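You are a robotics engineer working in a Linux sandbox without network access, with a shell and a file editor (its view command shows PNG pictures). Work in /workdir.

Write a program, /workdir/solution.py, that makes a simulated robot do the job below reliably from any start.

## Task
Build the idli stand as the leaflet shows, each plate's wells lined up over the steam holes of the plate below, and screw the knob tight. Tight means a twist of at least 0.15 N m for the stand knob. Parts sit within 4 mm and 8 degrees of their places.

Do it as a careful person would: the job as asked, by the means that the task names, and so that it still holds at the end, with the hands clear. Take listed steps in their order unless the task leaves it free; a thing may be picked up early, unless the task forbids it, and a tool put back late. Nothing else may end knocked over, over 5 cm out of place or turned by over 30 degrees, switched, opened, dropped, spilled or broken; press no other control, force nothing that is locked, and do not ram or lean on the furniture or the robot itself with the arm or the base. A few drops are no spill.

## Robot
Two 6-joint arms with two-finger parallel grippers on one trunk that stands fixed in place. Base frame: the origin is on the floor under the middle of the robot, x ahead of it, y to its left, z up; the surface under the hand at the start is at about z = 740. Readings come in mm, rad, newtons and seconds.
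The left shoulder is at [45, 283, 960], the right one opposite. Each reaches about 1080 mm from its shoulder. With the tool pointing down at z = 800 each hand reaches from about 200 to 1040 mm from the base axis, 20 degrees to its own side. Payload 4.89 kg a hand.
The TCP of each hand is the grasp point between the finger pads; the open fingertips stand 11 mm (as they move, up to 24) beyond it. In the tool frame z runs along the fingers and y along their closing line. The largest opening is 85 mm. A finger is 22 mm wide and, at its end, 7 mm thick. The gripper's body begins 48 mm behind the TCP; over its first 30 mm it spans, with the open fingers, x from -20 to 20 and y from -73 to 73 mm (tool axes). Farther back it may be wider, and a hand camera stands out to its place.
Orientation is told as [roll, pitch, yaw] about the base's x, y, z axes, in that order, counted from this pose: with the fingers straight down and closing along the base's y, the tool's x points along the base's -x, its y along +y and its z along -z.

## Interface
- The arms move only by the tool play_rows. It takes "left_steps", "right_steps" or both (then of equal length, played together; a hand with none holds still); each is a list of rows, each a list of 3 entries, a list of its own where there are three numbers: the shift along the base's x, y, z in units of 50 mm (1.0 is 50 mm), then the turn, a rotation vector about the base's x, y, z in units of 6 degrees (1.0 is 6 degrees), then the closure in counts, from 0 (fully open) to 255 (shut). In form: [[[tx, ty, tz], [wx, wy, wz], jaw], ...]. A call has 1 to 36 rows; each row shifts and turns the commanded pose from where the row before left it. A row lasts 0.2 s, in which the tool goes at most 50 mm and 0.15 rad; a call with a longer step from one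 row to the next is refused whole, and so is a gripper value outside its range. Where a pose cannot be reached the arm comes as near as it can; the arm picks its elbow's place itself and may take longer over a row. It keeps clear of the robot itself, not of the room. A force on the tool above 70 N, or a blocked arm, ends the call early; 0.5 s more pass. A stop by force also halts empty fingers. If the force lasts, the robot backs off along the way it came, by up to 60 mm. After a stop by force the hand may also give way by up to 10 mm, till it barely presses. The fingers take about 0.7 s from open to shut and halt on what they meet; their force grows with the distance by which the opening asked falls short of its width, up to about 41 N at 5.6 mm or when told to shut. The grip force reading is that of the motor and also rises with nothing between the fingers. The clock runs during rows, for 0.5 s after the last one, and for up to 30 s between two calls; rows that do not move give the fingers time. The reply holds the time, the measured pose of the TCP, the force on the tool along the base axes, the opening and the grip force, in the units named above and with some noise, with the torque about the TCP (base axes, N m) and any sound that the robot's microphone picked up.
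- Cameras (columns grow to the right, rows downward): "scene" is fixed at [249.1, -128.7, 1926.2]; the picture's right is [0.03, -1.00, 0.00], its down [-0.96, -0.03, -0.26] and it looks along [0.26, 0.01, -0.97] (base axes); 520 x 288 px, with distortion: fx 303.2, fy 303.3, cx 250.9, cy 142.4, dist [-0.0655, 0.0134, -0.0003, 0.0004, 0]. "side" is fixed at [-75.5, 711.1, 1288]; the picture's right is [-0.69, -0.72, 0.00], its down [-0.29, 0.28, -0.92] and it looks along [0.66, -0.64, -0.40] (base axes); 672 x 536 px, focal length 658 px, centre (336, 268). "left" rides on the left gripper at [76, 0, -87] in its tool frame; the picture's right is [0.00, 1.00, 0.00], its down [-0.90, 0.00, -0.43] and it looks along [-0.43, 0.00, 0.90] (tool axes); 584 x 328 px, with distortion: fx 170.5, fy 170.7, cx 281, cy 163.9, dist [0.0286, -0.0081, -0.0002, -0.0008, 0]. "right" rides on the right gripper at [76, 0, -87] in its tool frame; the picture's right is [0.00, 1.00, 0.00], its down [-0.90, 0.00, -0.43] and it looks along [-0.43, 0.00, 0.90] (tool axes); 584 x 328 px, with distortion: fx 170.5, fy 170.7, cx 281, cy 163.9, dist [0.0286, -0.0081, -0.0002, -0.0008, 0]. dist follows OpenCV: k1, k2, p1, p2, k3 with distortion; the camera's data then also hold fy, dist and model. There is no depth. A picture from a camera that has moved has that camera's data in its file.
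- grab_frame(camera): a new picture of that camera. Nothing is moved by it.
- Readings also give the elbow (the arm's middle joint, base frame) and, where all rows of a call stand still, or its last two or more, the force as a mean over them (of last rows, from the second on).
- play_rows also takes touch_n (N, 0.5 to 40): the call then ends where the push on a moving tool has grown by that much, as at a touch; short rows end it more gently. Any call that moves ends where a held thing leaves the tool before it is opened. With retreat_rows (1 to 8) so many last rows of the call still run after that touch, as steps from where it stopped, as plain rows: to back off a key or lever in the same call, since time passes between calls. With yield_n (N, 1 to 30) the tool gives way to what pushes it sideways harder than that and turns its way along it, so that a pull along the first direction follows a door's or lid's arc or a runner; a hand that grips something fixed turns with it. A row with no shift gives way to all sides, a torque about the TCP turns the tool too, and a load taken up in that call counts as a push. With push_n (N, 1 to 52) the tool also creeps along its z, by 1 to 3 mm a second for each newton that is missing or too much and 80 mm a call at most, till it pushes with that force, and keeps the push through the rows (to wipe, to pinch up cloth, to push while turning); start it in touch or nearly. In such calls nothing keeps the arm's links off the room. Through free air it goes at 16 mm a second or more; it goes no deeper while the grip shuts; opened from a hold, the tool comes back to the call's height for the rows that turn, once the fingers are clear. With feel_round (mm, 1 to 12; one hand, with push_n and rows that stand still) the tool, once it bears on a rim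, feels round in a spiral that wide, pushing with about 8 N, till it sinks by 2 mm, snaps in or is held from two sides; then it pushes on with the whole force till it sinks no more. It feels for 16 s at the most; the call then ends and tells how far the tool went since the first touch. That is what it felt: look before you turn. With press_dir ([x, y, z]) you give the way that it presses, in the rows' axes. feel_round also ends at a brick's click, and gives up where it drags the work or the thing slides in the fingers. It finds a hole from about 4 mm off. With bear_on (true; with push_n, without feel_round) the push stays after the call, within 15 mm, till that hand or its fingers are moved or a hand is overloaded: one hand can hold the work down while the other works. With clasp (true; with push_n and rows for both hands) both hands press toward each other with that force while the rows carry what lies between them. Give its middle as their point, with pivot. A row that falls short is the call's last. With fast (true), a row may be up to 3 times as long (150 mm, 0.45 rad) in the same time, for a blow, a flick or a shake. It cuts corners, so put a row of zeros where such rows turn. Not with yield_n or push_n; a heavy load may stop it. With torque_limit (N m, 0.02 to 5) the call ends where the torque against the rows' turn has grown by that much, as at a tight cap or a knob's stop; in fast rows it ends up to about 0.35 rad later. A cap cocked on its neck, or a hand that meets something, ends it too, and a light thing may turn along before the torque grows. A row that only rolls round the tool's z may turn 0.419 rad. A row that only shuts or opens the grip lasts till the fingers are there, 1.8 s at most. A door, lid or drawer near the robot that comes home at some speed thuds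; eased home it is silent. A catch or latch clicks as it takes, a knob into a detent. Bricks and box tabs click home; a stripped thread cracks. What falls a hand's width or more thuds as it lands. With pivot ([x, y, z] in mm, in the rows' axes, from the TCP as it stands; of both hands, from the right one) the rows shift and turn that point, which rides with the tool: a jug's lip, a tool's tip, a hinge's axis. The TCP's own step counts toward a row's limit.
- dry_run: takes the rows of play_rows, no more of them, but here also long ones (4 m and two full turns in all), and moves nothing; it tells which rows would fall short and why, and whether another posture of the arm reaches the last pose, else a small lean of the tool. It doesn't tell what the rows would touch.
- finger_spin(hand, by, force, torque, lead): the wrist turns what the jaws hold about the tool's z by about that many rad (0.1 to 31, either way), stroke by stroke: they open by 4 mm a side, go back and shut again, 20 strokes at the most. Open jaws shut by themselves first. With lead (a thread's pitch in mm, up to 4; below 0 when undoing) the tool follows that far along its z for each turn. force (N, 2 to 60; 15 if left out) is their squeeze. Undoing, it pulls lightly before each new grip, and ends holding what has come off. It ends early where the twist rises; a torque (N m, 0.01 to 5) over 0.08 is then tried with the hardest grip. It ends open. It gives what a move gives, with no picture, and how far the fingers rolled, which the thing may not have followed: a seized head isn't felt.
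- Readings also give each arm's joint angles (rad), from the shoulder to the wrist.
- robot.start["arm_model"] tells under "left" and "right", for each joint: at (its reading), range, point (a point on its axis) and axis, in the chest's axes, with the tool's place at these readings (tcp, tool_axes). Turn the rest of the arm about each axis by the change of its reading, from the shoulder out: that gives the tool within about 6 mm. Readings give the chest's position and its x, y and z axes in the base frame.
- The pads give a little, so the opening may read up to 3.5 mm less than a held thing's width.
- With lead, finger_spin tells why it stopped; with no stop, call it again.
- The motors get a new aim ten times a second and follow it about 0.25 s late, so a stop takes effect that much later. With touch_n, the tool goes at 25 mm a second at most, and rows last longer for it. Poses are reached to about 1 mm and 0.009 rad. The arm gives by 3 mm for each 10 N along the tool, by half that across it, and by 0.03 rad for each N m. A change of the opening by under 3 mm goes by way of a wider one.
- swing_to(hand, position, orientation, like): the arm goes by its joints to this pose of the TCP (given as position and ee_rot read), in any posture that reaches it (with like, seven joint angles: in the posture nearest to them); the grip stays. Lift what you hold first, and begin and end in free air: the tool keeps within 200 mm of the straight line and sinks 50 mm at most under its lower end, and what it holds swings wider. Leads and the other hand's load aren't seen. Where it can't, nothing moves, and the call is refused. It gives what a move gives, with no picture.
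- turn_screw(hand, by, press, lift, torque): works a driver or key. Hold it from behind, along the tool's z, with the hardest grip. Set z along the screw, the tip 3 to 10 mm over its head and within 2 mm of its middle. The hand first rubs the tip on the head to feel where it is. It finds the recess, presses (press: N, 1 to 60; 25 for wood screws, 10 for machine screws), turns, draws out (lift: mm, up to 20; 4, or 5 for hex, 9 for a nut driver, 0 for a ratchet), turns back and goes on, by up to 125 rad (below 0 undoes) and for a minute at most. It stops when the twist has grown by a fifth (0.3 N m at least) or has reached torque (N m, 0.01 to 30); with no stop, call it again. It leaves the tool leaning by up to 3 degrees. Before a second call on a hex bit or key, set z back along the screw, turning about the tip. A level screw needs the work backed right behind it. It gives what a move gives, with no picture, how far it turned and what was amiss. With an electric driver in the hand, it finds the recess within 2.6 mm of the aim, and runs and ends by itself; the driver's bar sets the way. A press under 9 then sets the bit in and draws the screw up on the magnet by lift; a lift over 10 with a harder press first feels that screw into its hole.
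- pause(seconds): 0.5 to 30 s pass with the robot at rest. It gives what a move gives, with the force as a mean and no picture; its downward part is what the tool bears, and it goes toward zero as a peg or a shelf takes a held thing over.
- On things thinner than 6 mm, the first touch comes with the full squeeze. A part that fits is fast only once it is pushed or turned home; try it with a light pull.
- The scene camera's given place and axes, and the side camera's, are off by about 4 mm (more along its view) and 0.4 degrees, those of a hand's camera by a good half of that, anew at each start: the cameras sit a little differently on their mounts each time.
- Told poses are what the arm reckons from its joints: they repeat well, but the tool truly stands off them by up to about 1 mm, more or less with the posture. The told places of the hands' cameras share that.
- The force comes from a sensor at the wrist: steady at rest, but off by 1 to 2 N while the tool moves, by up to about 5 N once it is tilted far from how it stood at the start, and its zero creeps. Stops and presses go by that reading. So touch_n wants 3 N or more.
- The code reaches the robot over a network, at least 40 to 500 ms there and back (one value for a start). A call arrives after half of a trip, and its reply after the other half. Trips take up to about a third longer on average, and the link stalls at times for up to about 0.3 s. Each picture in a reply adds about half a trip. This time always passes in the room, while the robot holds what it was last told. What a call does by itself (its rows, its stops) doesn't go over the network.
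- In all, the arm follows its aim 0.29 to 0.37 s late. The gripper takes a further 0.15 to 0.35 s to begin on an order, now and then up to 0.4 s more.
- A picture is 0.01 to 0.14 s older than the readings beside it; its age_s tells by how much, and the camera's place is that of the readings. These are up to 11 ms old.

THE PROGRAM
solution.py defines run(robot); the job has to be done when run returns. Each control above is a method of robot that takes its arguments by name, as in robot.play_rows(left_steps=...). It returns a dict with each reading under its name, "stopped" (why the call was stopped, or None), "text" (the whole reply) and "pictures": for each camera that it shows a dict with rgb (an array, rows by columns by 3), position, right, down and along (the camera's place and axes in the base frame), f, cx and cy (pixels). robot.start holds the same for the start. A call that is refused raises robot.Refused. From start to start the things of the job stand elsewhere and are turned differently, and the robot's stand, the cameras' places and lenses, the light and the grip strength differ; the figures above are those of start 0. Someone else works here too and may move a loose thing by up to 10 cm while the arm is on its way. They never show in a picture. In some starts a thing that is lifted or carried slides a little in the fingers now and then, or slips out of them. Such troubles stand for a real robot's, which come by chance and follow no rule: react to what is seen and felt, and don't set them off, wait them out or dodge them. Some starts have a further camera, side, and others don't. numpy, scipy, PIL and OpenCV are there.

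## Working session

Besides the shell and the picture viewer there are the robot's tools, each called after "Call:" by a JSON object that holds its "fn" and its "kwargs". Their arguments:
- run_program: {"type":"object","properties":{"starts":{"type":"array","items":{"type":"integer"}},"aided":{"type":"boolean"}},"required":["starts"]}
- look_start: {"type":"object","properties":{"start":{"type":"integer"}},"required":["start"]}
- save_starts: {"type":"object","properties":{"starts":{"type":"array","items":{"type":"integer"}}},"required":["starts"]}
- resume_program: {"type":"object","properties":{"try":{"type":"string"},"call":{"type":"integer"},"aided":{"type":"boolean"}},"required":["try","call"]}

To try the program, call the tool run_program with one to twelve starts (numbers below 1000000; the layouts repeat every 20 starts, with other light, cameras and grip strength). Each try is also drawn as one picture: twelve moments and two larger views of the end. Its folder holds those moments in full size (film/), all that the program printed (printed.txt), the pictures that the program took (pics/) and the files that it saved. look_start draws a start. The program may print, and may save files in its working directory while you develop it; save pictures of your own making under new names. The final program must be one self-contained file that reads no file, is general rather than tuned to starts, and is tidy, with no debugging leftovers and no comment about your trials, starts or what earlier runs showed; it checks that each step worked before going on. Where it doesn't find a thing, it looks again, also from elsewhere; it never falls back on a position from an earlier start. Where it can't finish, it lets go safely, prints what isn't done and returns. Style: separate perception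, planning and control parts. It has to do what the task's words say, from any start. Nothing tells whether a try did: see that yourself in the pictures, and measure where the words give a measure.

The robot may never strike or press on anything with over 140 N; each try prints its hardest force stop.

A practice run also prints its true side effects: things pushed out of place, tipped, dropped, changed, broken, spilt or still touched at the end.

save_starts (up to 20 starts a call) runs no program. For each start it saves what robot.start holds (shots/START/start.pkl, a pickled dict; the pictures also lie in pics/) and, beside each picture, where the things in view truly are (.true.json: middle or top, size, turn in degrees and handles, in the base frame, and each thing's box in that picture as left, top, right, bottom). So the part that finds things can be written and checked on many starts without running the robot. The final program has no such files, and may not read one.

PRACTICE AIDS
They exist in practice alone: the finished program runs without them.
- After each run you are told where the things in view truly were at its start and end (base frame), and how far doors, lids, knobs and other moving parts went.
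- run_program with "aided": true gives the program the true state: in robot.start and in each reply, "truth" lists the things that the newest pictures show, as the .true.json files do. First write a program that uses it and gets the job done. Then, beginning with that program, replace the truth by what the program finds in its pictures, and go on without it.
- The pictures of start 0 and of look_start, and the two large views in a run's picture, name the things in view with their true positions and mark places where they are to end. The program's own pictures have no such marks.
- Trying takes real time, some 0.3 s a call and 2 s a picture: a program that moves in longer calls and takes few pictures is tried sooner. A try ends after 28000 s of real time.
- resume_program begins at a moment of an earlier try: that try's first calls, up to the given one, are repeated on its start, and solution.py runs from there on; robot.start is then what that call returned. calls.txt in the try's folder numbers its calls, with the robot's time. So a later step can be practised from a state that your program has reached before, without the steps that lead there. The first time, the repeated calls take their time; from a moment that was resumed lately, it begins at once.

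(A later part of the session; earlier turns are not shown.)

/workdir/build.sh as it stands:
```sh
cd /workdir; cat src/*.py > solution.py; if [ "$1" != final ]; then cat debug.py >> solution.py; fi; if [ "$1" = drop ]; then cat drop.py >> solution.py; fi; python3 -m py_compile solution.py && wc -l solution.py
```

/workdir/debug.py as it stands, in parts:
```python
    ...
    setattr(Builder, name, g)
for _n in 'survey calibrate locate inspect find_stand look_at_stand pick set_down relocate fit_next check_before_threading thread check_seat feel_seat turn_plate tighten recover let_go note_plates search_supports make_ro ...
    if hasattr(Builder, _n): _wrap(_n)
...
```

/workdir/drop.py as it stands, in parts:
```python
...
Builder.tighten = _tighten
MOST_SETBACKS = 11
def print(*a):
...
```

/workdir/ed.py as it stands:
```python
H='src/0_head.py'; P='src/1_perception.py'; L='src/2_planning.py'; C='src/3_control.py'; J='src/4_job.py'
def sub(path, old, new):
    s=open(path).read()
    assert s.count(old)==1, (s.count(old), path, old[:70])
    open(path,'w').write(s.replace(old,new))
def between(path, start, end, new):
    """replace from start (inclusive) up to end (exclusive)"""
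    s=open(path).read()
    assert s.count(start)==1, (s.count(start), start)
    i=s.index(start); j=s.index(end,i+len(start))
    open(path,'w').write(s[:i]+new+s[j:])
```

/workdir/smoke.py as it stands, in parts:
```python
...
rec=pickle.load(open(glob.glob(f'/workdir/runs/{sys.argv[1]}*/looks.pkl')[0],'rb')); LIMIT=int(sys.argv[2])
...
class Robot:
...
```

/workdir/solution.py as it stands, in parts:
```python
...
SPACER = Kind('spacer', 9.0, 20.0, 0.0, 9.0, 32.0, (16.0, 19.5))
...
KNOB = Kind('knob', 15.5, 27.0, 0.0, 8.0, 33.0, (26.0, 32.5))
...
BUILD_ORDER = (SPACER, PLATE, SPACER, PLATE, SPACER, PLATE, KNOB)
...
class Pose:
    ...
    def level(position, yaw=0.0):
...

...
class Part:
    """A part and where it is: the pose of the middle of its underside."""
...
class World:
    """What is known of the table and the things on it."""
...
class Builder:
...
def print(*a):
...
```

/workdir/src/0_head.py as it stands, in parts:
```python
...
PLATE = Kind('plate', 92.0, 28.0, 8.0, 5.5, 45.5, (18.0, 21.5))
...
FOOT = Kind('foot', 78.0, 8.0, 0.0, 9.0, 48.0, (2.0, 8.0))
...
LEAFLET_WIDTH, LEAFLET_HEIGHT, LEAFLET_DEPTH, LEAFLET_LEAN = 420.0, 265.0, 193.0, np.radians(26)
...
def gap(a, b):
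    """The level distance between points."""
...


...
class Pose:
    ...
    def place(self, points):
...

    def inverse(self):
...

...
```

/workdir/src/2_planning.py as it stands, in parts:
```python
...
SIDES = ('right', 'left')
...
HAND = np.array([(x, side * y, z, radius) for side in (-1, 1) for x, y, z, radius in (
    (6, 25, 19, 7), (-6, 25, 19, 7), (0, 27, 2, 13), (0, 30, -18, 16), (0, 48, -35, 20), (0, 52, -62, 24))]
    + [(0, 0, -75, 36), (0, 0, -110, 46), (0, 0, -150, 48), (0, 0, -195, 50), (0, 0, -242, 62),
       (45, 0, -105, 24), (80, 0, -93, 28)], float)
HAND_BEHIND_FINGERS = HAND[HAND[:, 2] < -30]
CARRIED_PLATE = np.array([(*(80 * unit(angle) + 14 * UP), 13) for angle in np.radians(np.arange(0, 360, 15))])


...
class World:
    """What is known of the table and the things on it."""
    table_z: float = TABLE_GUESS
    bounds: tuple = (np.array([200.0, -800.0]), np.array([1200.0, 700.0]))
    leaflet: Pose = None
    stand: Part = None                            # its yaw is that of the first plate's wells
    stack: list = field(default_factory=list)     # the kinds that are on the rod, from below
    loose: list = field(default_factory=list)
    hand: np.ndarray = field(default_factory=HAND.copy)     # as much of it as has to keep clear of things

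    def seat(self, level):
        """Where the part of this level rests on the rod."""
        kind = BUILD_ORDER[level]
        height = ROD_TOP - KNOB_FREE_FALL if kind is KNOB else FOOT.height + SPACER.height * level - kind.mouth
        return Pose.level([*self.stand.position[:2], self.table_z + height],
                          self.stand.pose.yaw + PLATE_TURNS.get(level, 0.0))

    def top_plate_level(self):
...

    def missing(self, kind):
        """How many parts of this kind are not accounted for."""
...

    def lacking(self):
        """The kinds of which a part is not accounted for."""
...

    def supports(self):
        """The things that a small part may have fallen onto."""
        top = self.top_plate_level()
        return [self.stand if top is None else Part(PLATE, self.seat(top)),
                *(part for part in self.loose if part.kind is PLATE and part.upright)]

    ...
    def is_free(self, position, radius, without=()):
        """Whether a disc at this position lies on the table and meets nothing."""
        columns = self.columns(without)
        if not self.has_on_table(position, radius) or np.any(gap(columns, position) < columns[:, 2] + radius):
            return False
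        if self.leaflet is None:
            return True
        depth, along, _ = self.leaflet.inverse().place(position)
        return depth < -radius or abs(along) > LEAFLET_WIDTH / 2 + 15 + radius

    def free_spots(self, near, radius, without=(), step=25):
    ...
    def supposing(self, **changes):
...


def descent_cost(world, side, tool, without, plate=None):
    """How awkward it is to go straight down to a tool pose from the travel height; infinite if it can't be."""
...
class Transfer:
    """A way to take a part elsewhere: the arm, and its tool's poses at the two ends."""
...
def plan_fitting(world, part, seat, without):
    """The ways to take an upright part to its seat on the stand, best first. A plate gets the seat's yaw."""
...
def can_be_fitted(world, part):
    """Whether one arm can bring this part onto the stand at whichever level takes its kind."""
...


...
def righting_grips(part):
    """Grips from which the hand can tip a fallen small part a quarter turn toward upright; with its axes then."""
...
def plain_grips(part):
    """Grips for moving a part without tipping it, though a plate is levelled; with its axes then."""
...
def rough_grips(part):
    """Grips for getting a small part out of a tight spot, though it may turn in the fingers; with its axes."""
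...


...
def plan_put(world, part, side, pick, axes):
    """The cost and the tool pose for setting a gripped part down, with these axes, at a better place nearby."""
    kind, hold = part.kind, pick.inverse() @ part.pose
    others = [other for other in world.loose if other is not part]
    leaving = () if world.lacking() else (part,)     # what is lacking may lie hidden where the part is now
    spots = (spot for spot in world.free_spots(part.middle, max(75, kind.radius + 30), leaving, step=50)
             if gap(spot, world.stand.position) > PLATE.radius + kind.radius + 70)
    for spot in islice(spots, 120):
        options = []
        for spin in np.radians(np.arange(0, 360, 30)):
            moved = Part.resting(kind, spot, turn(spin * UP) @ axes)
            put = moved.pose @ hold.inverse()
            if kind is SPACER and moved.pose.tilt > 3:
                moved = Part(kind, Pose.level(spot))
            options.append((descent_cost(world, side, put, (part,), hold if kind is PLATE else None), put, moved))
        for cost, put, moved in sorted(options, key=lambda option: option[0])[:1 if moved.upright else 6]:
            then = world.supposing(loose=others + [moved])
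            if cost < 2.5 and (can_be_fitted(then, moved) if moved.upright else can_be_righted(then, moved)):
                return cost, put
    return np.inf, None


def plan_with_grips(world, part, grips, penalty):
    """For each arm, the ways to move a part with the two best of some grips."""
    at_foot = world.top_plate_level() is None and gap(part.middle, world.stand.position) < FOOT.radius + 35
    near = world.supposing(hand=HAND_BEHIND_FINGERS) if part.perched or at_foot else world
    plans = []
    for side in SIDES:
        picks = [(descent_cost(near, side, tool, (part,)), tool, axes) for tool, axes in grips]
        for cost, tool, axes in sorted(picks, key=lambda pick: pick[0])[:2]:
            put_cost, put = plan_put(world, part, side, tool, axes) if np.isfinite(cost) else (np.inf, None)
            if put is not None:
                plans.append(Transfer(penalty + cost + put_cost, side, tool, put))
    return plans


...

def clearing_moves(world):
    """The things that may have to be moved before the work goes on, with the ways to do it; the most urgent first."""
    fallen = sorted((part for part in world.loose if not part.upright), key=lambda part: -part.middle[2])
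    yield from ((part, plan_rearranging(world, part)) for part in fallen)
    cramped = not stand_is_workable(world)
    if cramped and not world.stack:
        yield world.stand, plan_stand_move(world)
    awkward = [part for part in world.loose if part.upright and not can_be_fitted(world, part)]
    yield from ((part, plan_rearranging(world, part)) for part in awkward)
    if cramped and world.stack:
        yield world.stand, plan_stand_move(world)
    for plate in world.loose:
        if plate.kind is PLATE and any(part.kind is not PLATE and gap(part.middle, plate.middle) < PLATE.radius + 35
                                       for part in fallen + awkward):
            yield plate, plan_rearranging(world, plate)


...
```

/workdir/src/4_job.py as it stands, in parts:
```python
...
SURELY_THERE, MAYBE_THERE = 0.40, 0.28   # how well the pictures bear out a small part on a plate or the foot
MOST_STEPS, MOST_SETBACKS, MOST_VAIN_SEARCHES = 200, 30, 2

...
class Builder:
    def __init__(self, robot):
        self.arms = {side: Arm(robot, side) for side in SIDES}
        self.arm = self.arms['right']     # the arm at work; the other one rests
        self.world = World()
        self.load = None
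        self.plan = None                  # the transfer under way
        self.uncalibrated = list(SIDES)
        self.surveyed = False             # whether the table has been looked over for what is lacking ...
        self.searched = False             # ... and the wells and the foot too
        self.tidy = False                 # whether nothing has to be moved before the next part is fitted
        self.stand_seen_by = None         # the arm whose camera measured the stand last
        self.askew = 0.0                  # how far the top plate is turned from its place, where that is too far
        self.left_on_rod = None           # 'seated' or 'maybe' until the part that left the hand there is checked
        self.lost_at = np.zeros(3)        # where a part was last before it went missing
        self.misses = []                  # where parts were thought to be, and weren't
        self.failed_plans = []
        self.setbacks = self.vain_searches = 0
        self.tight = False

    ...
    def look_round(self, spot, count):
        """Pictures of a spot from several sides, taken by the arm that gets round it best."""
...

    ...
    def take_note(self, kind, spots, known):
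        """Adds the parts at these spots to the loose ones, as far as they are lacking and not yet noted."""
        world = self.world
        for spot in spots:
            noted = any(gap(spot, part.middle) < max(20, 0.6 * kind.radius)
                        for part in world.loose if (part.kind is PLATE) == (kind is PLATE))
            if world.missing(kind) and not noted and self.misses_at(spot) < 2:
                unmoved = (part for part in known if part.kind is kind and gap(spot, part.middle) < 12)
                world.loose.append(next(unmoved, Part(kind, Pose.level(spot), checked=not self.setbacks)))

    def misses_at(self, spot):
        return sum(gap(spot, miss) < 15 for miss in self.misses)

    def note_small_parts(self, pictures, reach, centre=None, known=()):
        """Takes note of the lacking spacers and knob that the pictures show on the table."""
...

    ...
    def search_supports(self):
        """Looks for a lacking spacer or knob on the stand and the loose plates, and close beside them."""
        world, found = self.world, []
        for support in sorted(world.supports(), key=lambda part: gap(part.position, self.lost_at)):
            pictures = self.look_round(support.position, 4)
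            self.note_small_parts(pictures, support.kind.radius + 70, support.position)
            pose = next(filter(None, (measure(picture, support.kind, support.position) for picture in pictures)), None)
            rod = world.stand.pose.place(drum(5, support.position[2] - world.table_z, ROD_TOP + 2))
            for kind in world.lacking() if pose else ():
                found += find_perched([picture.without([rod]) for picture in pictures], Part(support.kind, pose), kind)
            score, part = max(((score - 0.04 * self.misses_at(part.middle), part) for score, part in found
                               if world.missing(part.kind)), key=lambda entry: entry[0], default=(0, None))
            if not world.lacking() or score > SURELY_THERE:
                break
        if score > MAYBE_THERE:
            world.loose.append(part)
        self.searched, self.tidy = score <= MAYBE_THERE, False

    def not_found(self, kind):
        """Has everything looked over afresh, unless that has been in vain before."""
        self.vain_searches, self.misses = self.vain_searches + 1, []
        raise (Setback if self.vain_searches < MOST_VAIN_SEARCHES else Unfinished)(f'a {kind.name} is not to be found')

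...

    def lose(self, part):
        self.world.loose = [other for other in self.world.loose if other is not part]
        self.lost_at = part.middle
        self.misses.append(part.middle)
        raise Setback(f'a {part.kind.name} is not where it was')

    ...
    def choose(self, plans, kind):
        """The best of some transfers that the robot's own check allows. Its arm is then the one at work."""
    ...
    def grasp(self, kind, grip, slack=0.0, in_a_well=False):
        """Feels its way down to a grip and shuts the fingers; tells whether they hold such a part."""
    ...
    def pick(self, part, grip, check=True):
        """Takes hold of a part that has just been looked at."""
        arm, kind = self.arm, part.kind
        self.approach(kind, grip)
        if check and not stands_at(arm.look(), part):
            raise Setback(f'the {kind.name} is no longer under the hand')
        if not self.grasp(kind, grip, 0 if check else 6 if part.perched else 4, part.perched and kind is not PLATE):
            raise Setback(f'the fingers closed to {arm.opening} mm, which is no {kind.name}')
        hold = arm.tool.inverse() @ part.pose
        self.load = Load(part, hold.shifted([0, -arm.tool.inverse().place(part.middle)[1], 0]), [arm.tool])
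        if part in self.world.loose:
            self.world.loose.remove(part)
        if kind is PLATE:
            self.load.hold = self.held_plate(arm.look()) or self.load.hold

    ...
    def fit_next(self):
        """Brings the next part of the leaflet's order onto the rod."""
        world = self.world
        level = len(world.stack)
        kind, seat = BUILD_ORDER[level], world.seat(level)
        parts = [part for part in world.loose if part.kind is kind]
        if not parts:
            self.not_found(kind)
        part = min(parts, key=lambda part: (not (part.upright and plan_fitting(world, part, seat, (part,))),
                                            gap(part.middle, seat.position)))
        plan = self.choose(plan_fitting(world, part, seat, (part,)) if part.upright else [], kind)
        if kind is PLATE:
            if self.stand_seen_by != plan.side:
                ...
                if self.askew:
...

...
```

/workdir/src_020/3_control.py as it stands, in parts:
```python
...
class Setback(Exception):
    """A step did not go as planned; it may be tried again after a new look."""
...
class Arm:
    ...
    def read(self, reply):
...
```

```bash
cd /workdir && ls runs/020_start47 | head -20; grep -l -r "dropped" runs/0*/ --include=*.txt --include=*.json | head; for s in 47 53; do echo == $s; grep -E -A7 'set_down|thread ' runs/020_start$s/log.txt | grep -E 'set_down|thread |\. [lr] ' | cut -c1-190 | head -60; done
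```

```text
calls.txt
film
film.png
log.txt
looks.pkl
pics
printed.txt
solution.py
== 47
 82  111.1  219   thread l [ 567.1 -140.9  779.7]h-38l30
 85  117.2  229    . l 11 {'touch_n': 3} [569.9, -141.3, 899.1] F [-0.6, -0.4, 1.7] Mz 0.06 o 17.5 q6 -0.002  
 86  123.1  241    . l 26 {'touch_n': 4} [569.9, -140.9, 781.9] F [-0.8, 0.0, 0.8] Mz 0.03 o 17.5 q6 -0.002 stopped in row 26 (left hand): the force on the tool changed by as muc 
 87  124.5  245    . l 3 {'touch_n': 6} [570.1, -141.3, 779.6] F [-0.9, -0.3, 2.1] Mz 0.06 o 17.5 q6 -0.002 stopped in row 3 (left hand): the force on the tool changed by as much 
 88  125.8  249    . l 2 {'touch_n': 8} [570.1, -141.4, 779.6] F [-0.3, 0.0, 1.7] Mz 0.03 o 17.5 q6 -0.002 stopped in row 2 (left hand): the force on the tool changed by as much 
 89  127.2  252     . l 1  [570.0, -141.3, 779.6] F [-0.8, -0.1, 1.6] Mz 0.05 o 42.8 q6 -0.002  
165  225.0  415    set_down l [806.4   6.4 785.2]h-15l30
170  234.2  434     . l 9 {'touch_n': 3.5} [805.9, 5.7, 785.0] F [-0.6, -0.8, 2.4] Mz 0.14 o 19.2 q6 0.086 stopped in row 9 (left hand): the force on the tool changed by as much 
171  235.5  437     . l 2 {'touch_n': 5.5} [806.0, 5.7, 784.9] F [-0.6, -0.8, 2.3] Mz 0.13 o 19.2 q6 0.086 stopped in row 2 (left hand): the force on the tool changed by as much 
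172  237.0  439      . l 1  [806.0, 5.7, 784.9] F [-0.8, -0.9, 1.9] Mz 0.11 o 42.8 q6 0.086  
213  292.1  523   thread r [ 572.3 -144.6  805.2]h3l30
216  298.3  533    . r 11 {'touch_n': 3} [574.6, -146.0, 917.0] F [-0.8, 1.0, -0.9] Mz -0.02 o 20.0 q6 0.225 stopped in row 8 (right hand): the force on the tool changed by as muc 
217  300.1  537    . r 5 {'touch_n': 5} [575.2, -145.9, 906.0] F [-0.5, 0.1, -1.1] Mz 0.01 o 20.0 q6 0.225  
218  305.5  548    . r 22 {'touch_n': 4} [575.5, -146.3, 804.8] F [-0.2, -0.1, 0.7] Mz 0.0 o 20.0 q6 0.223 stopped in row 22 (right hand): the force on the tool changed by as mu 
219  306.7  551    . r 2 {'touch_n': 6} [575.2, -146.1, 804.7] F [-0.4, 0.0, 0.5] Mz -0.01 o 20.0 q6 0.225 stopped in row 2 (right hand): the force on the tool changed by as muc 
220  308.1  553     . r 1  [575.3, -146.1, 804.8] F [-0.6, 0.2, 0.7] Mz -0.01 o 42.5 q6 0.225  
239  329.4  584   thread r [ 570.5 -147.6  819.7]h15l30
242  335.4  594    . r 11 {'touch_n': 3} [570.3, -147.4, 898.9] F [0.0, -0.1, 0.5] Mz 0.01 o 17.2 q6 -0.003  
243  339.8  602    . r 18 {'touch_n': 4} [570.1, -148.0, 819.3] F [0.1, 0.1, 0.9] Mz -0.02 o 17.2 q6 -0.003 stopped in row 18 (right hand): the force on the tool changed by as mu 
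244  341.0  605    . r 2 {'touch_n': 6} [570.1, -148.0, 819.1] F [-0.7, 0.1, 1.2] Mz -0.01 o 17.2 q6 -0.003 stopped in row 2 (right hand): the force on the tool changed by as muc 
245  342.5  607     . r 1  [570.1, -148.0, 819.1] F [-0.2, 0.0, 0.7] Mz -0.01 o 42.5 q6 -0.003  
397  543.5  902    set_down r [476.2  84.9 785.2]h45l30
402  552.5  917     . r 9 {'touch_n': 3.5} [477.0, 87.5, 784.1] F [0.1, 0.9, 0.6] Mz -0.07 o 20.0 q6 -0.11 stopped in row 9 (right hand): the force on the tool changed by as muc 
403  553.9  920     . r 2 {'touch_n': 5.5} [476.7, 87.6, 784.1] F [0.1, 0.7, 0.8] Mz -0.07 o 20.0 q6 -0.108 stopped in row 2 (right hand): the force on the tool changed by as muc 
404  555.4  922      . r 1  [476.7, 87.6, 784.0] F [0.0, 0.4, 0.8] Mz -0.07 o 42.5 q6 -0.108  
456  624.4 1027   thread r [ 575.1 -149.1  845.2]h31l30
459  630.6 1038    . r 11 {'touch_n': 3} [576.4, -149.0, 917.2] F [-0.2, 0.6, -0.9] Mz -0.08 o 18.8 q6 -0.328 stopped in row 9 (right hand): the force on the tool changed by as muc 
460  632.5 1042    . r 5 {'touch_n': 5} [576.3, -149.5, 906.3] F [0.0, 0.6, -1.2] Mz -0.06 o 18.8 q6 -0.328  
461  633.8 1045    . r 14 {'touch_n': 4} [576.4, -149.0, 902.4] F [-0.4, 0.2, -1.1] Mz -0.08 o 18.8 q6 -0.328 stopped in row 3 (right hand): the force on the tool changed by as muc 
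462  637.3 1054    . r 13 {'touch_n': 6} [576.5, -148.8, 845.5] F [-0.4, 0.6, 0.7] Mz -0.08 o 18.8 q6 -0.328 stopped in row 13 (right hand): the force on the tool changed by as mu 
463  638.6 1058    . r 2 {'touch_n': 8} [576.3, -148.8, 845.4] F [-0.3, 0.5, 1.4] Mz -0.07 o 18.8 q6 -0.328 stopped in row 2 (right hand): the force on the tool changed by as muc 
464  640.2 1061     . r 1  [576.4, -148.7, 845.4] F [-0.3, 0.6, 0.7] Mz -0.08 o 42.8 q6 -0.328  
483  663.0 1095   thread r [ 571.3 -148.5  859.7]h15l30
486  668.3 1103    . r 11 {'touch_n': 3} [572.2, -148.0, 912.0] F [-0.3, -0.2, 0.0] Mz -0.02 o 18.0 q6 0.005 stopped in row 8 (right hand): the force on the tool changed by as muc 
487  669.6 1106    . r 5 {'touch_n': 5} [572.2, -147.9, 911.7] F [-0.5, 0.1, 0.0] Mz -0.04 o 18.0 q6 0.005 stopped in row 2 (right hand): the force on the tool changed by as muc 
488  690.6 1180    . r 3 {'push_n': 8, 'feel_round': 4, 'press_dir': [0, 0, -1]} [573.0, -146.8, 857.8] F [-3.1, 0.5, 8.4] Mz -0.04 o 17.2 q6 0.01  {'the right tool went since the first touc
489  692.5 1184     . r 1  [572.9, -146.8, 857.8] F [-1.0, 0.2, 0.7] Mz -0.07 o 42.5 q6 0.01  
518  727.5 1235   thread l [ 575.5 -143.   885.2]h-48l30
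521  734.4 1246    . l 11 {'touch_n': 3} [575.3, -141.6, 903.9] F [-1.5, -0.4, 0.2] Mz 0.08 o 20.0 q6 -0.19  
522  735.7 1249    . l 6 {'touch_n': 4} [575.1, -141.8, 900.6] F [-0.6, 0.1, -0.5] Mz 0.03 o 20.0 q6 -0.19 stopped in row 3 (left hand): the force on the tool changed by as much 
523  737.5 1254    . l 5 {'touch_n': 6} [575.1, -142.0, 884.0] F [-1.5, 0.4, 2.9] Mz 0.06 o 20.0 q6 -0.19 stopped in row 5 (left hand): the force on the tool changed by as much 
524  738.9 1258    . l 2 {'touch_n': 8} [575.0, -142.0, 883.9] F [-1.1, 0.4, 1.8] Mz 0.05 o 20.0 q6 -0.19 stopped in row 2 (left hand): the force on the tool changed by as much 
525  740.3 1261     . l 1  [575.0, -142.0, 883.9] F [-1.1, 0.1, 1.4] Mz 0.06 o 42.5 q6 -0.19  
599  839.9 1395    set_down r [ 540.5 -101.8  896.7]h15l30
600  842.2 1400     . r 8  [545.1, -108.6, 907.3] F [-0.9, -0.1, 0.7] Mz -0.04 o 0.0 q6 0.082 stopped in row 8 (right hand): the held thing left the tool; the comma 
601  843.2 1401   . r 1  [545.3, -108.7, 907.2] F [-0.8, -0.1, 0.4] Mz -0.03 o 0.0 q6 0.082  
602  844.9 1403    . r 1  [545.2, -108.7, 907.2] F [-0.9, 0.0, 0.3] Mz -0.04 o 42.8 q6 0.082  
613  856.5 1417    set_down r [540.1 -99.4 896.7]h-0l30
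615  860.4 1430     . r 4 {'touch_n': 3.5} [540.3, -99.7, 897.4] F [-0.8, -0.5, -6.6] Mz -0.01 o 5.5 q6 0.398 stopped in row 4 (right hand): the force on the tool changed by as muc 
616  861.7 1434     . r 2 {'touch_n': 5.5} [540.2, -99.8, 897.4] F [-1.6, -0.1, -5.9] Mz 0.04 o 5.5 q6 0.396 stopped in row 2 (right hand): the force on the tool changed by as muc 
617  863.5 1438      . r 1  [540.2, -99.7, 897.4] F [-1.0, -0.3, 0.4] Mz 0.01 o 42.8 q6 0.396  
891 1222.9 1909    set_down l [ 461.3 -261.8  770.2]h30l15
896 1232.4 1927     . l 9 {'touch_n': 3.5} [466.1, -263.9, 778.3] F [0.6, -1.2, 1.1] Mz 0.09 o 27.2 q6 1.452 stopped in row 7 (left hand): the force on the tool changed by as much 
897 1233.6 1929     . l 4 {'touch_n': 5.5} [466.2, -264.0, 777.5] F [1.0, -1.0, 0.9] Mz 0.1 o 27.2 q6 1.452 stopped in row 3 (left hand): the force on the tool changed by as much 
898 1235.1 1931      . l 1  [466.2, -264.0, 777.7] F [1.2, -0.7, 1.2] Mz 0.09 o 48.5 q6 1.452  
917 1270.1 1974    set_down r [ 473.9 -275.9  763.5]h-30l-60
922 1281.4 1996     . r 9 {'touch_n': 3.5} [474.8, -274.5, 762.5] F [0.6, 1.3, 2.1] Mz 0.13 o 28.5 q6 0.192 stopped in row 9 (right hand): the force on the tool changed by as muc 
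923 1282.6 1998     . r 2 {'touch_n': 5.5} [474.7, -274.5, 762.5] F [0.9, 1.6, 1.5] Mz 0.18 o 28.5 q6 0.192 stopped in row 2 (right hand): the force on the tool changed by as muc 
924 1284.0 2000      . r 1  [474.7, -274.5, 762.5] F [1.1, 1.8, 1.2] Mz 0.23 o 48.8 q6 0.192  
992 1380.7 2125    set_down l [348.3 -84.9 763.5]h-104l-60
== 53
129  178.2  320    set_down r [ 703.6 -182.7  770.6]h-15l30
130  179.4  322     . r 7  [753.1, -338.3, 797.2] F [1.7, -0.8, 0.5] Mz 0.06 o 0.0 q6 -0.36 stopped in row 3 (right hand): the held thing left the tool; the comma 
131  180.4  323   . r 1  [753.4, -337.9, 796.2] F [2.4, -0.5, -0.3] Mz 0.05 o 0.0 q6 -0.36  
132  182.1  325    . r 1  [753.3, -337.9, 796.2] F [2.3, -0.4, 0.0] Mz 0.05 o 42.0 q6 -0.36  
218  315.6  515   thread r [568.8 -61.9 779.7]h23l30
221  320.9  523    . r 11 {'touch_n': 3} [565.2, -63.3, 910.1] F [2.5, -0.7, -0.2] Mz 0.09 o 18.0 q6 -0.002 stopped in row 8 (right hand): the force on the tool changed by as muc 
222  322.8  526    . r 5 {'touch_n': 5} [565.5, -63.1, 897.8] F [2.6, -0.9, 0.2] Mz 0.13 o 18.0 q6 -0.002  
223  328.9  537    . r 26 {'touch_n': 4} [565.7, -63.1, 777.8] F [2.7, -1.1, 0.7] Mz 0.15 o 18.0 q6 -0.002 stopped in row 26 (right hand): the force on the tool changed by as mu 
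224  330.1  539    . r 2 {'touch_n': 6} [565.7, -63.1, 777.8] F [2.9, -0.8, 0.8] Mz 0.1 o 18.0 q6 -0.002 stopped in row 2 (right hand): the force on the tool changed by as muc 
225  331.6  541     . r 1  [565.7, -63.2, 777.8] F [2.4, -0.7, 0.4] Mz 0.11 o 42.9 q6 -0.002  
351  541.1  874    set_down l [670.8 183.8 785.2]h-15l30
356  549.8  891     . l 9 {'touch_n': 3.5} [672.0, 185.0, 784.8] F [-1.3, -0.5, -1.3] Mz 0.08 o 19.1 q6 -0.099 stopped in row 9 (left hand): the force on the tool changed by as much 
357  551.1  894     . l 2 {'touch_n': 5.5} [671.8, 184.6, 784.6] F [0.3, -0.8, 0.5] Mz 0.02 o 19.1 q6 -0.101 stopped in row 2 (left hand): the force on the tool changed by as much 
358  552.6  896      . l 1  [671.8, 184.6, 784.6] F [-0.5, -0.2, 1.0] Mz 0.05 o 42.9 q6 -0.101  
394  600.0  964   thread l [571.  -56.2 805.2]h-26l30
397  606.2  975    . l 11 {'touch_n': 3} [570.8, -56.7, 917.7] F [-0.1, 0.2, -1.1] Mz 0.0 o 19.7 q6 0.099 stopped in row 8 (left hand): the force on the tool changed by as much 
398  608.0  978    . l 5 {'touch_n': 5} [570.8, -56.3, 905.9] F [-0.4, 0.0, -0.8] Mz 0.06 o 19.7 q6 0.099  
399  613.2  986    . l 22 {'touch_n': 4} [571.0, -56.0, 805.5] F [-0.8, -0.1, -0.6] Mz 0.04 o 19.7 q6 0.099 stopped in row 22 (left hand): the force on the tool changed by as muc 
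400  614.5  989    . l 2 {'touch_n': 6} [571.3, -56.4, 805.4] F [0.3, 0.4, 0.6] Mz -0.01 o 19.7 q6 0.099 stopped in row 2 (left hand): the force on the tool changed by as much 
401  615.9  990     . l 1  [571.3, -56.4, 805.4] F [-0.1, 0.7, 0.3] Mz -0.02 o 42.0 q6 0.099  
422  644.1 1028   thread r [568.1 -62.6 819.7]h23l30
425  649.5 1036    . r 11 {'touch_n': 3} [570.8, -62.5, 910.6] F [2.7, -0.2, 0.0] Mz 0.12 o 18.0 q6 -0.003 stopped in row 8 (right hand): the force on the tool changed by as muc 
426  650.8 1039    . r 5 {'touch_n': 5} [570.7, -62.7, 910.5] F [2.7, -0.7, -0.9] Mz 0.11 o 18.0 q6 -0.003 stopped in row 3 (right hand): the force on the tool changed by as muc 
427  663.6 1063    . r 3 {'push_n': 8, 'feel_round': 4, 'press_dir': [0, 0, -1]} [570.6, -62.7, 830.1] F [2.4, -1.0, 0.1] Mz 0.12 o 18.0 q6 -0.003  
428  665.3 1067    . r 4 {'touch_n': 4} [570.6, -62.8, 818.4] F [2.4, -0.4, 1.0] Mz 0.12 o 18.0 q6 -0.003 stopped in row 4 (right hand): the force on the tool changed by as muc 
429  666.5 1069    . r 2 {'touch_n': 6} [570.5, -62.8, 818.4] F [2.5, -0.5, 0.8] Mz 0.12 o 18.0 q6 -0.003 stopped in row 2 (right hand): the force on the tool changed by as muc 
430  668.1 1072     . r 1  [570.5, -62.8, 818.4] F [2.7, -0.9, 0.1] Mz 0.13 o 42.9 q6 -0.003  
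1141 1682.2 2343    set_down l [ 475.6 -302.6  785.2]h-45l30
1146 1690.6 2355     . l 9 {'touch_n': 3.5} [465.6, -306.9, 785.7] F [-1.9, -1.4, -0.2] Mz 0.15 o 19.1 q6 0.117 stopped in row 8 (left hand): the force on the tool changed by as much 
1147 1692.2 2357     . l 2 {'touch_n': 5.5} [465.7, -306.0, 782.8] F [-0.2, -2.1, 1.8] Mz 0.09 o 19.1 q6 0.115 stopped in row 2 (left hand): the force on the tool changed by as much 
1148 1693.2 2359     . l 1 {'touch_n': 7.5} [465.7, -306.0, 782.8] F [-1.9, 0.8, 7.1] Mz 0.04 o 19.1 q6 0.115  
1149 1695.7 2362      . l 1  [465.6, -305.9, 782.7] F [-0.6, -2.0, 1.7] Mz 0.11 o 42.9 q6 0.115  
1185 1737.9 2417   thread l [570.8 -56.6 845.2]h-31l30
1188 1744.7 2426    . l 11 {'touch_n': 3} [572.5, -56.9, 905.9] F [-1.1, -2.1, -0.4] Mz 0.17 o 20.0 q6 0.021  
1189 1748.3 2433    . l 14 {'touch_n': 4} [572.5, -56.8, 845.1] F [-1.5, -0.7, 2.9] Mz 0.08 o 20.0 q6 0.019 stopped in row 14 (left hand): the force on the tool changed by as muc 
1190 1749.7 2436    . l 2 {'touch_n': 6} [572.4, -56.8, 845.1] F [-2.1, -1.1, 2.4] Mz 0.14 o 20.0 q6 0.021 stopped in row 2 (left hand): the force on the tool changed by as much 
1191 1751.3 2438     . l 1  [572.4, -56.8, 845.0] F [-1.6, -1.6, 1.8] Mz 0.14 o 42.3 q6 0.019  
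```

```bash
cd /workdir && cat > e8.py <<'EOF'
from ed import *
# misses move into the world
sub(L,'''    hand: np.ndarray = field(default_factory=HAND.copy)     # as much of it as has to keep clear of things
''','''    misses: list = field(default_factory=list)    # where parts were thought to be, and weren't found
    hand: np.ndarray = field(default_factory=HAND.copy)     # as much of it as has to keep clear of things
''')
sub(L,'''    def supports(self):''','''    def misses_at(self, spot):
        return sum(gap(spot, miss) < 15 for miss in self.misses)

    def supports(self):''')
sub(J,'''        self.misses = []                  # where parts were thought to be, and weren't
''','')
sub(J,'''    def misses_at(self, spot):
        return sum(gap(spot, miss) < 15 for miss in self.misses)

''','')
s=open(J).read().replace('self.misses_at(','world.misses_at(').replace('self.misses.append','self.world.misses.append').replace('self.vain_searches, self.misses = ','self.vain_searches, self.world.misses = ')
open(J,'w').write(s)
sub(L,'''    awkward = [part for part in world.loose if part.upright and not can_be_fitted(world, part)]
''','''    awkward = [part for part in world.loose
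               if part.upright and (world.misses_at(part.middle) or not can_be_fitted(world, part))]
''')
sub(L,'''HAND_BEHIND_FINGERS = HAND[HAND[:, 2] < -30]
''','''HAND_BEHIND_FINGERS = HAND[HAND[:, 2] < -30]
HAND_THAT_MAY_BRUSH = HAND - np.outer(HAND[:, 2] > -30, (0, 0, 0, 10))
''')
sub(L,'''        if self.leaflet is None:
            return True
        depth, along, _ = self.leaflet.inverse().place(position)
        return depth < -radius or abs(along) > LEAFLET_WIDTH / 2 + 15 + radius
''','''        return not self.meets_leaflet(position, radius)

    def meets_leaflet(self, position, radius):
        if self.leaflet is None:
            return False
        depth, along, _ = self.leaflet.inverse().place(position)
        return depth > -radius and abs(along) < LEAFLET_WIDTH / 2 + 15 + radius
''')
between(L,'def plan_with_grips(','def clearing_moves(','''def plan_with_grips(world, part, grips, penalty=0, hand=HAND):
    """For each arm, the ways to move a part with the two best of some grips."""
    plans = []
    for side in SIDES:
        picks = [(descent_cost(world.supposing(hand=hand), side, tool, (part,)), tool, axes) for tool, axes in grips]
        for cost, tool, axes in sorted(picks, key=lambda pick: pick[0])[:2]:
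            put_cost, put = plan_put(world, part, side, tool, axes) if np.isfinite(cost) else (np.inf, None)
            if put is not None:
                plans.append(Transfer(penalty + cost + put_cost, side, tool, put))
    return sorted(plans)


def plan_rearranging(world, part):
    """The ways to stand a part up, or else to move it to where it can be stood up or fetched; best first."""
    by_stand = gap(part.middle, world.stand.position) < FOOT.radius + 35
    hand = HAND_BEHIND_FINGERS if part.perched or by_stand and world.top_plate_level() is None else HAND
    if part.kind is PLATE:
        return plan_with_grips(world, part, plain_grips(part), hand=hand)
    if part.perched or by_stand:
        return plan_with_grips(world, part, rough_grips(part), hand=hand)
    if world.meets_leaflet(part.middle, 25):
        return plan_with_grips(world, part, rough_grips(part), hand=HAND_THAT_MAY_BRUSH)
    plans = plan_with_grips(world, part, [] if part.upright else list(righting_grips(part)))
    plans += plan_with_grips(world, part, plain_grips(part), penalty=10)
    return sorted(plans) or plan_with_grips(world, part, rough_grips(part))


''')
# job
sub(J,'''        if not self.grasp(kind, grip, 0 if check else 6 if part.perched else 4, part.perched and kind is not PLATE):
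            raise''','''        if not self.grasp(kind, grip, 0 if check else 8, part.perched and kind is not PLATE):
            if arm.opening < 2 and not check and part in self.world.loose:
                self.lose(part)
            raise''')
sub(J,'''        plan = self.choose(plan_fitting(world, part, seat, (part,)) if part.upright else [], kind)
''','''        plans = plan_fitting(world, part, seat, (part,)) if part.upright else []
        if not plans:
            self.lose(part, 'cannot be fetched from where it seems to be')
        plan = self.choose(plans, kind)
''')
sub(J,'''    def lose(self, part):
''','''    def lose(self, part, reason='is not where it was'):
''')
sub(J,"raise Setback(f'a {part.kind.name} is not where it was')","raise Setback(f'a {part.kind.name} {reason}')")
sub(J,'''        if score > MAYBE_THERE:
            world.loose.append(part)
        self.searched, self.tidy = score <= MAYBE_THERE, False
''','''        if score <= SURELY_THERE:
            self.search_along_leaflet()
        likely = score > MAYBE_THERE and world.missing(part.kind)
        if likely:
            world.loose.append(part)
        self.searched, self.tidy = not likely, False

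    def search_along_leaflet(self):
        """Looks for a lacking spacer or knob that has rolled against the leaflet."""
        world = self.world
        for along in (-140, 0, 140):
            if world.leaflet and world.lacking():
                spot = world.leaflet.place((-15, along, 0))
                self.note_small_parts(self.look_round(spot, 3), 90, spot)
''')
sub(J,"MOST_VAIN_SEARCHES = 200, 30, 2","MOST_VAIN_SEARCHES = 200, 30, 3")
EOF
python3 e8.py; python3 undef.py; grep -n "is_free" -A8 src/2_planning.py | sed -n 1,12p; cat t4.py | head -30; cat smoke.py
```

```text
unused []
unused defs []
attr? self FINER 549
attr? self FINER 549
attr? self FINER 551
long [2048, 2052, 2075, 2077, 2094, 2095, 2096, 2097, 2100, 2101, 2105, 2120, 2121, 2122, 2123, 2142, 2143, 2152, 2157, 2160, 2179, 2180, 2181]
185:    def is_free(self, position, radius, without=()):
186-        """Whether a disc at this position lies on the table and meets nothing."""
187-        columns = self.columns(without)
188-        if not self.has_on_table(position, radius) or np.any(gap(columns, position) < columns[:, 2] + radius):
189-            return False
190-        return not self.meets_leaflet(position, radius)
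191-
192-    def meets_leaflet(self, position, radius):
193-        if self.leaflet is None:
--
201:        return (spot for spot in spots[np.argsort(gap(spots, near))] if self.is_free(spot, radius, without))
202-
from dev import *
K={'four-well plate':PLATE,'spacer':SPACER,'stand knob':KNOB}
def world(s):
    T=truth(s); w=World()
    for t in T:
        p=Pose.level([*t['centre'][:2],740],np.radians(t['yaw']))
        if t['name'] in K: w.loose.append(Part(K[t['name']],p))
        elif 'foot' in t['name']: w.stand=Part(FOOT,p)
        else: w.leaflet=Pose.level(p.position-96*unit(np.radians(t['yaw']+90)),np.radians(t['yaw']+90))
    if w.leaflet is None:
        x=max(p.position[0] for p in w.loose if p.position[1]<-130 and p.kind is not PLATE)+45
        x=max(x,max(p.position[0]+125 for p in w.loose if p.position[1]<-50 and p.kind is PLATE))
        w.leaflet=Pose.level([x,-380,740])
    return w
if __name__=='__main__':
  for s in range(20):
    t=time.time(); w=world(s); out=''
    if not stand_is_workable(w):
        plans=plan_stand_move(w); d=plans[0].put.position-plans[0].pick.position; out+=f'MOVE FOOT {d} {plans[0].side} '; w.stand.pose=w.stand.pose.shifted(d)
    for p in list(w.loose):
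        if not can_be_fitted(w,p):
            plans=plan_rearranging(w,p); new=plans and plans[0].put@(plans[0].pick.inverse()@p.pose); out+=f'STAGE {p.kind.name} {p.position[:2]}->{new and new.position[:2]} '
            if new: p.pose=new
    t1=time.time()-t
    for lv,k in enumerate(BUILD_ORDER):
        p=min((p for p in w.loose if p.kind is k),key=lambda p:gap(p.position,w.stand.position))
        pl=plan_fitting(w,p,w.seat(lv),(p,))
        if not pl: out+=' NONE'; break
        a=pl[0]; w.loose.remove(p)
        h=a.pick.inverse()@p.pose
# kinematic fake robot replaying the nearest recorded pictures; only for catching exceptions
import sys, os, pickle, glob, runpy, numpy as np, cv2
from scipy.spatial.transform import Rotation as R
rec=pickle.load(open(glob.glob(f'/workdir/runs/{sys.argv[1]}*/looks.pkl')[0],'rb')); LIMIT=int(sys.argv[2])
FD=np.diag([-1.,1,-1])
class Stop(BaseException): pass
class Robot:
    class Refused(Exception): pass
    def __init__(s):
        s.p={'left':np.array([507.,238,1086]),'right':np.array([617.,-265,1083])}; s.a={k:FD.copy() for k in s.p}; s.o={k:85. for k in s.p}; s.n=0; s.i=0; s.start=s.rep()
    def rep(s,stopped=None):
        s.n+=1
        if s.n>LIMIT: raise Stop
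        d={'clock':s.n,'stopped':stopped,'text':'','pictures':{},'every row is in reach':1}
        for k in s.p: d.update({k+'_position':s.p[k].round(1).tolist(),k+'_ee_rot':R.from_matrix(s.a[k]@FD).as_euler('xyz').tolist(),k+'_opening':s.o[k],k+'_moment':[0,0,0],k+'_force':[0,0,0],k+'_joint angles':[0]*7})
        return d
    def dry_run(s,**k): return s.rep()
    def play_rows(s,**k):
        side='left' if 'left_steps' in k else 'right'
        for t,w,j in k[side+'_steps']:
            assert 0<=j<=255 and np.linalg.norm(t)<=1.0001, (t,j)
            s.p[side]=s.p[side]+50*np.array(t); s.a[side]=R.from_rotvec(6*np.array(w),degrees=True).as_matrix()@s.a[side]
            s.o[side]=18.5 if j==255 else 42.8-(j-128)*.31
            if 'touch_n' in k and s.p[side][2]<764 and abs(s.a[side][2,2])>.99: s.p[side][2]=764; return s.rep('touch')
        if 'touch_n' in k and j==255 and k['touch_n']==4: s.p[side][2]+=8; return s.rep('touch')
        return s.rep()
    def grab_frame(s,camera):
        c=[(np.linalg.norm(d['tool'][0]-s.p[camera])+100*np.abs(d['tool'][1]-s.a[camera]).sum()+0.6*abs(i-s.i),i) for i,d in enumerate(rec) if d['side']==camera]
        s.i=min(c)[1]; d=rec[s.i]; r=s.rep(); r['truth']=d['truth']; r['pictures']={camera:{**d['data'],'rgb':cv2.imdecode(d['png'],1)}}; return r
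os.makedirs('/tmp/smoke'+sys.argv[1],exist_ok=True); os.chdir('/tmp/smoke'+sys.argv[1])
try: runpy.run_path('/workdir/solution.py')['run'](Robot())
except Stop: print('limit')
```

```bash
cd /workdir && cat > e9.py <<'EOF'
from ed import *
sub(L,"             if gap(spot, world.stand.position) > PLATE.radius + kind.radius + 70)","             if gap(spot, world.stand.position) > PLATE.radius + kind.radius + 70 and not world.misses_at(spot))")
sub('debug.py',"search_supports make_room","search_supports search_along_leaflet make_room")
sub('drop.py',"MOST_SETBACKS = 11","MOST_SETBACKS = 14")
EOF
python3 e9.py; sh build.sh final; python3 undef.py; sh build.sh; (timeout 280 python3 smoke.py 020_start40 900 | tail -8) & (timeout 280 python3 smoke.py 020_start53 900 | tail -8); wait; grep -c . /tmp/smoke020_start40/log.txt; grep -E "search_al|Trace" /tmp/smoke020_start*/log.txt | head -5
```

```text
2090 solution.py
unused ['run']
unused defs []
attr? self FINER 556
attr? self FINER 556
attr? self FINER 558
long []
2186 solution.py
setback: the stand cannot be made out
setback: the stand cannot be made out
setback: the stand cannot be made out
setback: the stand cannot be made out
setback: the stand cannot be made out
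setback: the stand cannot be made out
not done (too many setbacks): fitting spacer, plate, spacer, plate, spacer, plate, knob and tightening the knob
real s 123 clock 495
758
```

```bash
cd /workdir && cat > smoke2.py <<'EOF'
import sys,re
src=open('/workdir/smoke.py').read().split("try: runpy")[0]; exec(src)
G=runpy.run_path('/workdir/solution.py'); globals().update({k:v for k,v in G.items() if k not in('R','run')})
n=int(sys.argv[3]); i=next(i for i,d in enumerate(rec) if d['n']>=n); d=rec[i]; K={'spacer':SPACER,'plate':PLATE,'knob':KNOB}
r=Robot(); r.i=i; b=Builder(G['_Robot'](r)); b.uncalibrated=[]; b.setbacks=1
b.world=World(table_z=d['table'],bounds=d['bounds'],leaflet=Pose.level(*d['leaflet']),stand=Part(FOOT,Pose.level(*d['stand'])),stack=list(BUILD_ORDER[:d['level']]))
b.lost_at=b.world.stand.position
for name in sys.argv[4:]:
    try: getattr(b,name)()
    except Setback as e: print('setback',e)
    print(name,[G['_fmt'](p) for p in b.world.loose])
EOF
(timeout 500 python3 smoke2.py 020_start40 2000 418 survey search_supports make_room 2>&1| tail -8) & (timeout 500 python3 smoke2.py 020_start48 2000 283 survey make_room 2>&1 | tail -8); wait; grep -E "search_al|perched|relocate" /tmp/smoke020_start4[08]/log.txt | head
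```

```text
survey ['plate[ 647.5 -301.4  740. ]y0.0?', 'plate[802. 408. 740.]y0.0?', 'plate[671.3 -35.  813.5]T60a0P', 'knob[ 818. -160.  740.]y0.0?', 'spacer[ 440.  -436.5  740. ]y0.0?', 'spacer[ 346. -302.  740.]y0.0?']
picking up a plate before going on
make_room ['plate[ 647.5 -301.4  740. ]y0.0?', 'plate[802. 408. 740.]y0.0?', 'knob[ 818. -160.  740.]y0.0?', 'spacer[ 440.  -436.5  740. ]y0.0?', 'spacer[ 346. -302.  740.]y0.0?', 'plate[771.3 165.  740. ]y-150.0?']
survey ['plate[766.6 363.2 739.7]y0.0?', 'knob[821.5 -80.5 739.7]y0.0?']
search_supports ['plate[766.6 363.2 739.7]y0.0?', 'knob[821.5 -80.5 739.7]y0.0?', 'spacer[ 558.8 -178.4  739.7]y0.0?']
make_room ['plate[766.6 363.2 739.7]y0.0?', 'knob[821.5 -80.5 739.7]y0.0?', 'spacer[ 558.8 -178.4  739.7]y0.0?']
/tmp/smoke020_start40/log.txt: 72   73.0   16   search_along_leaflet l
/tmp/smoke020_start48/log.txt: 32   33.0    5   relocate l plate[671.3 -35.  813.5]T60a0P ..
```

```bash
cd /workdir && sh build.sh drop
```

```text
2246 solution.py
```

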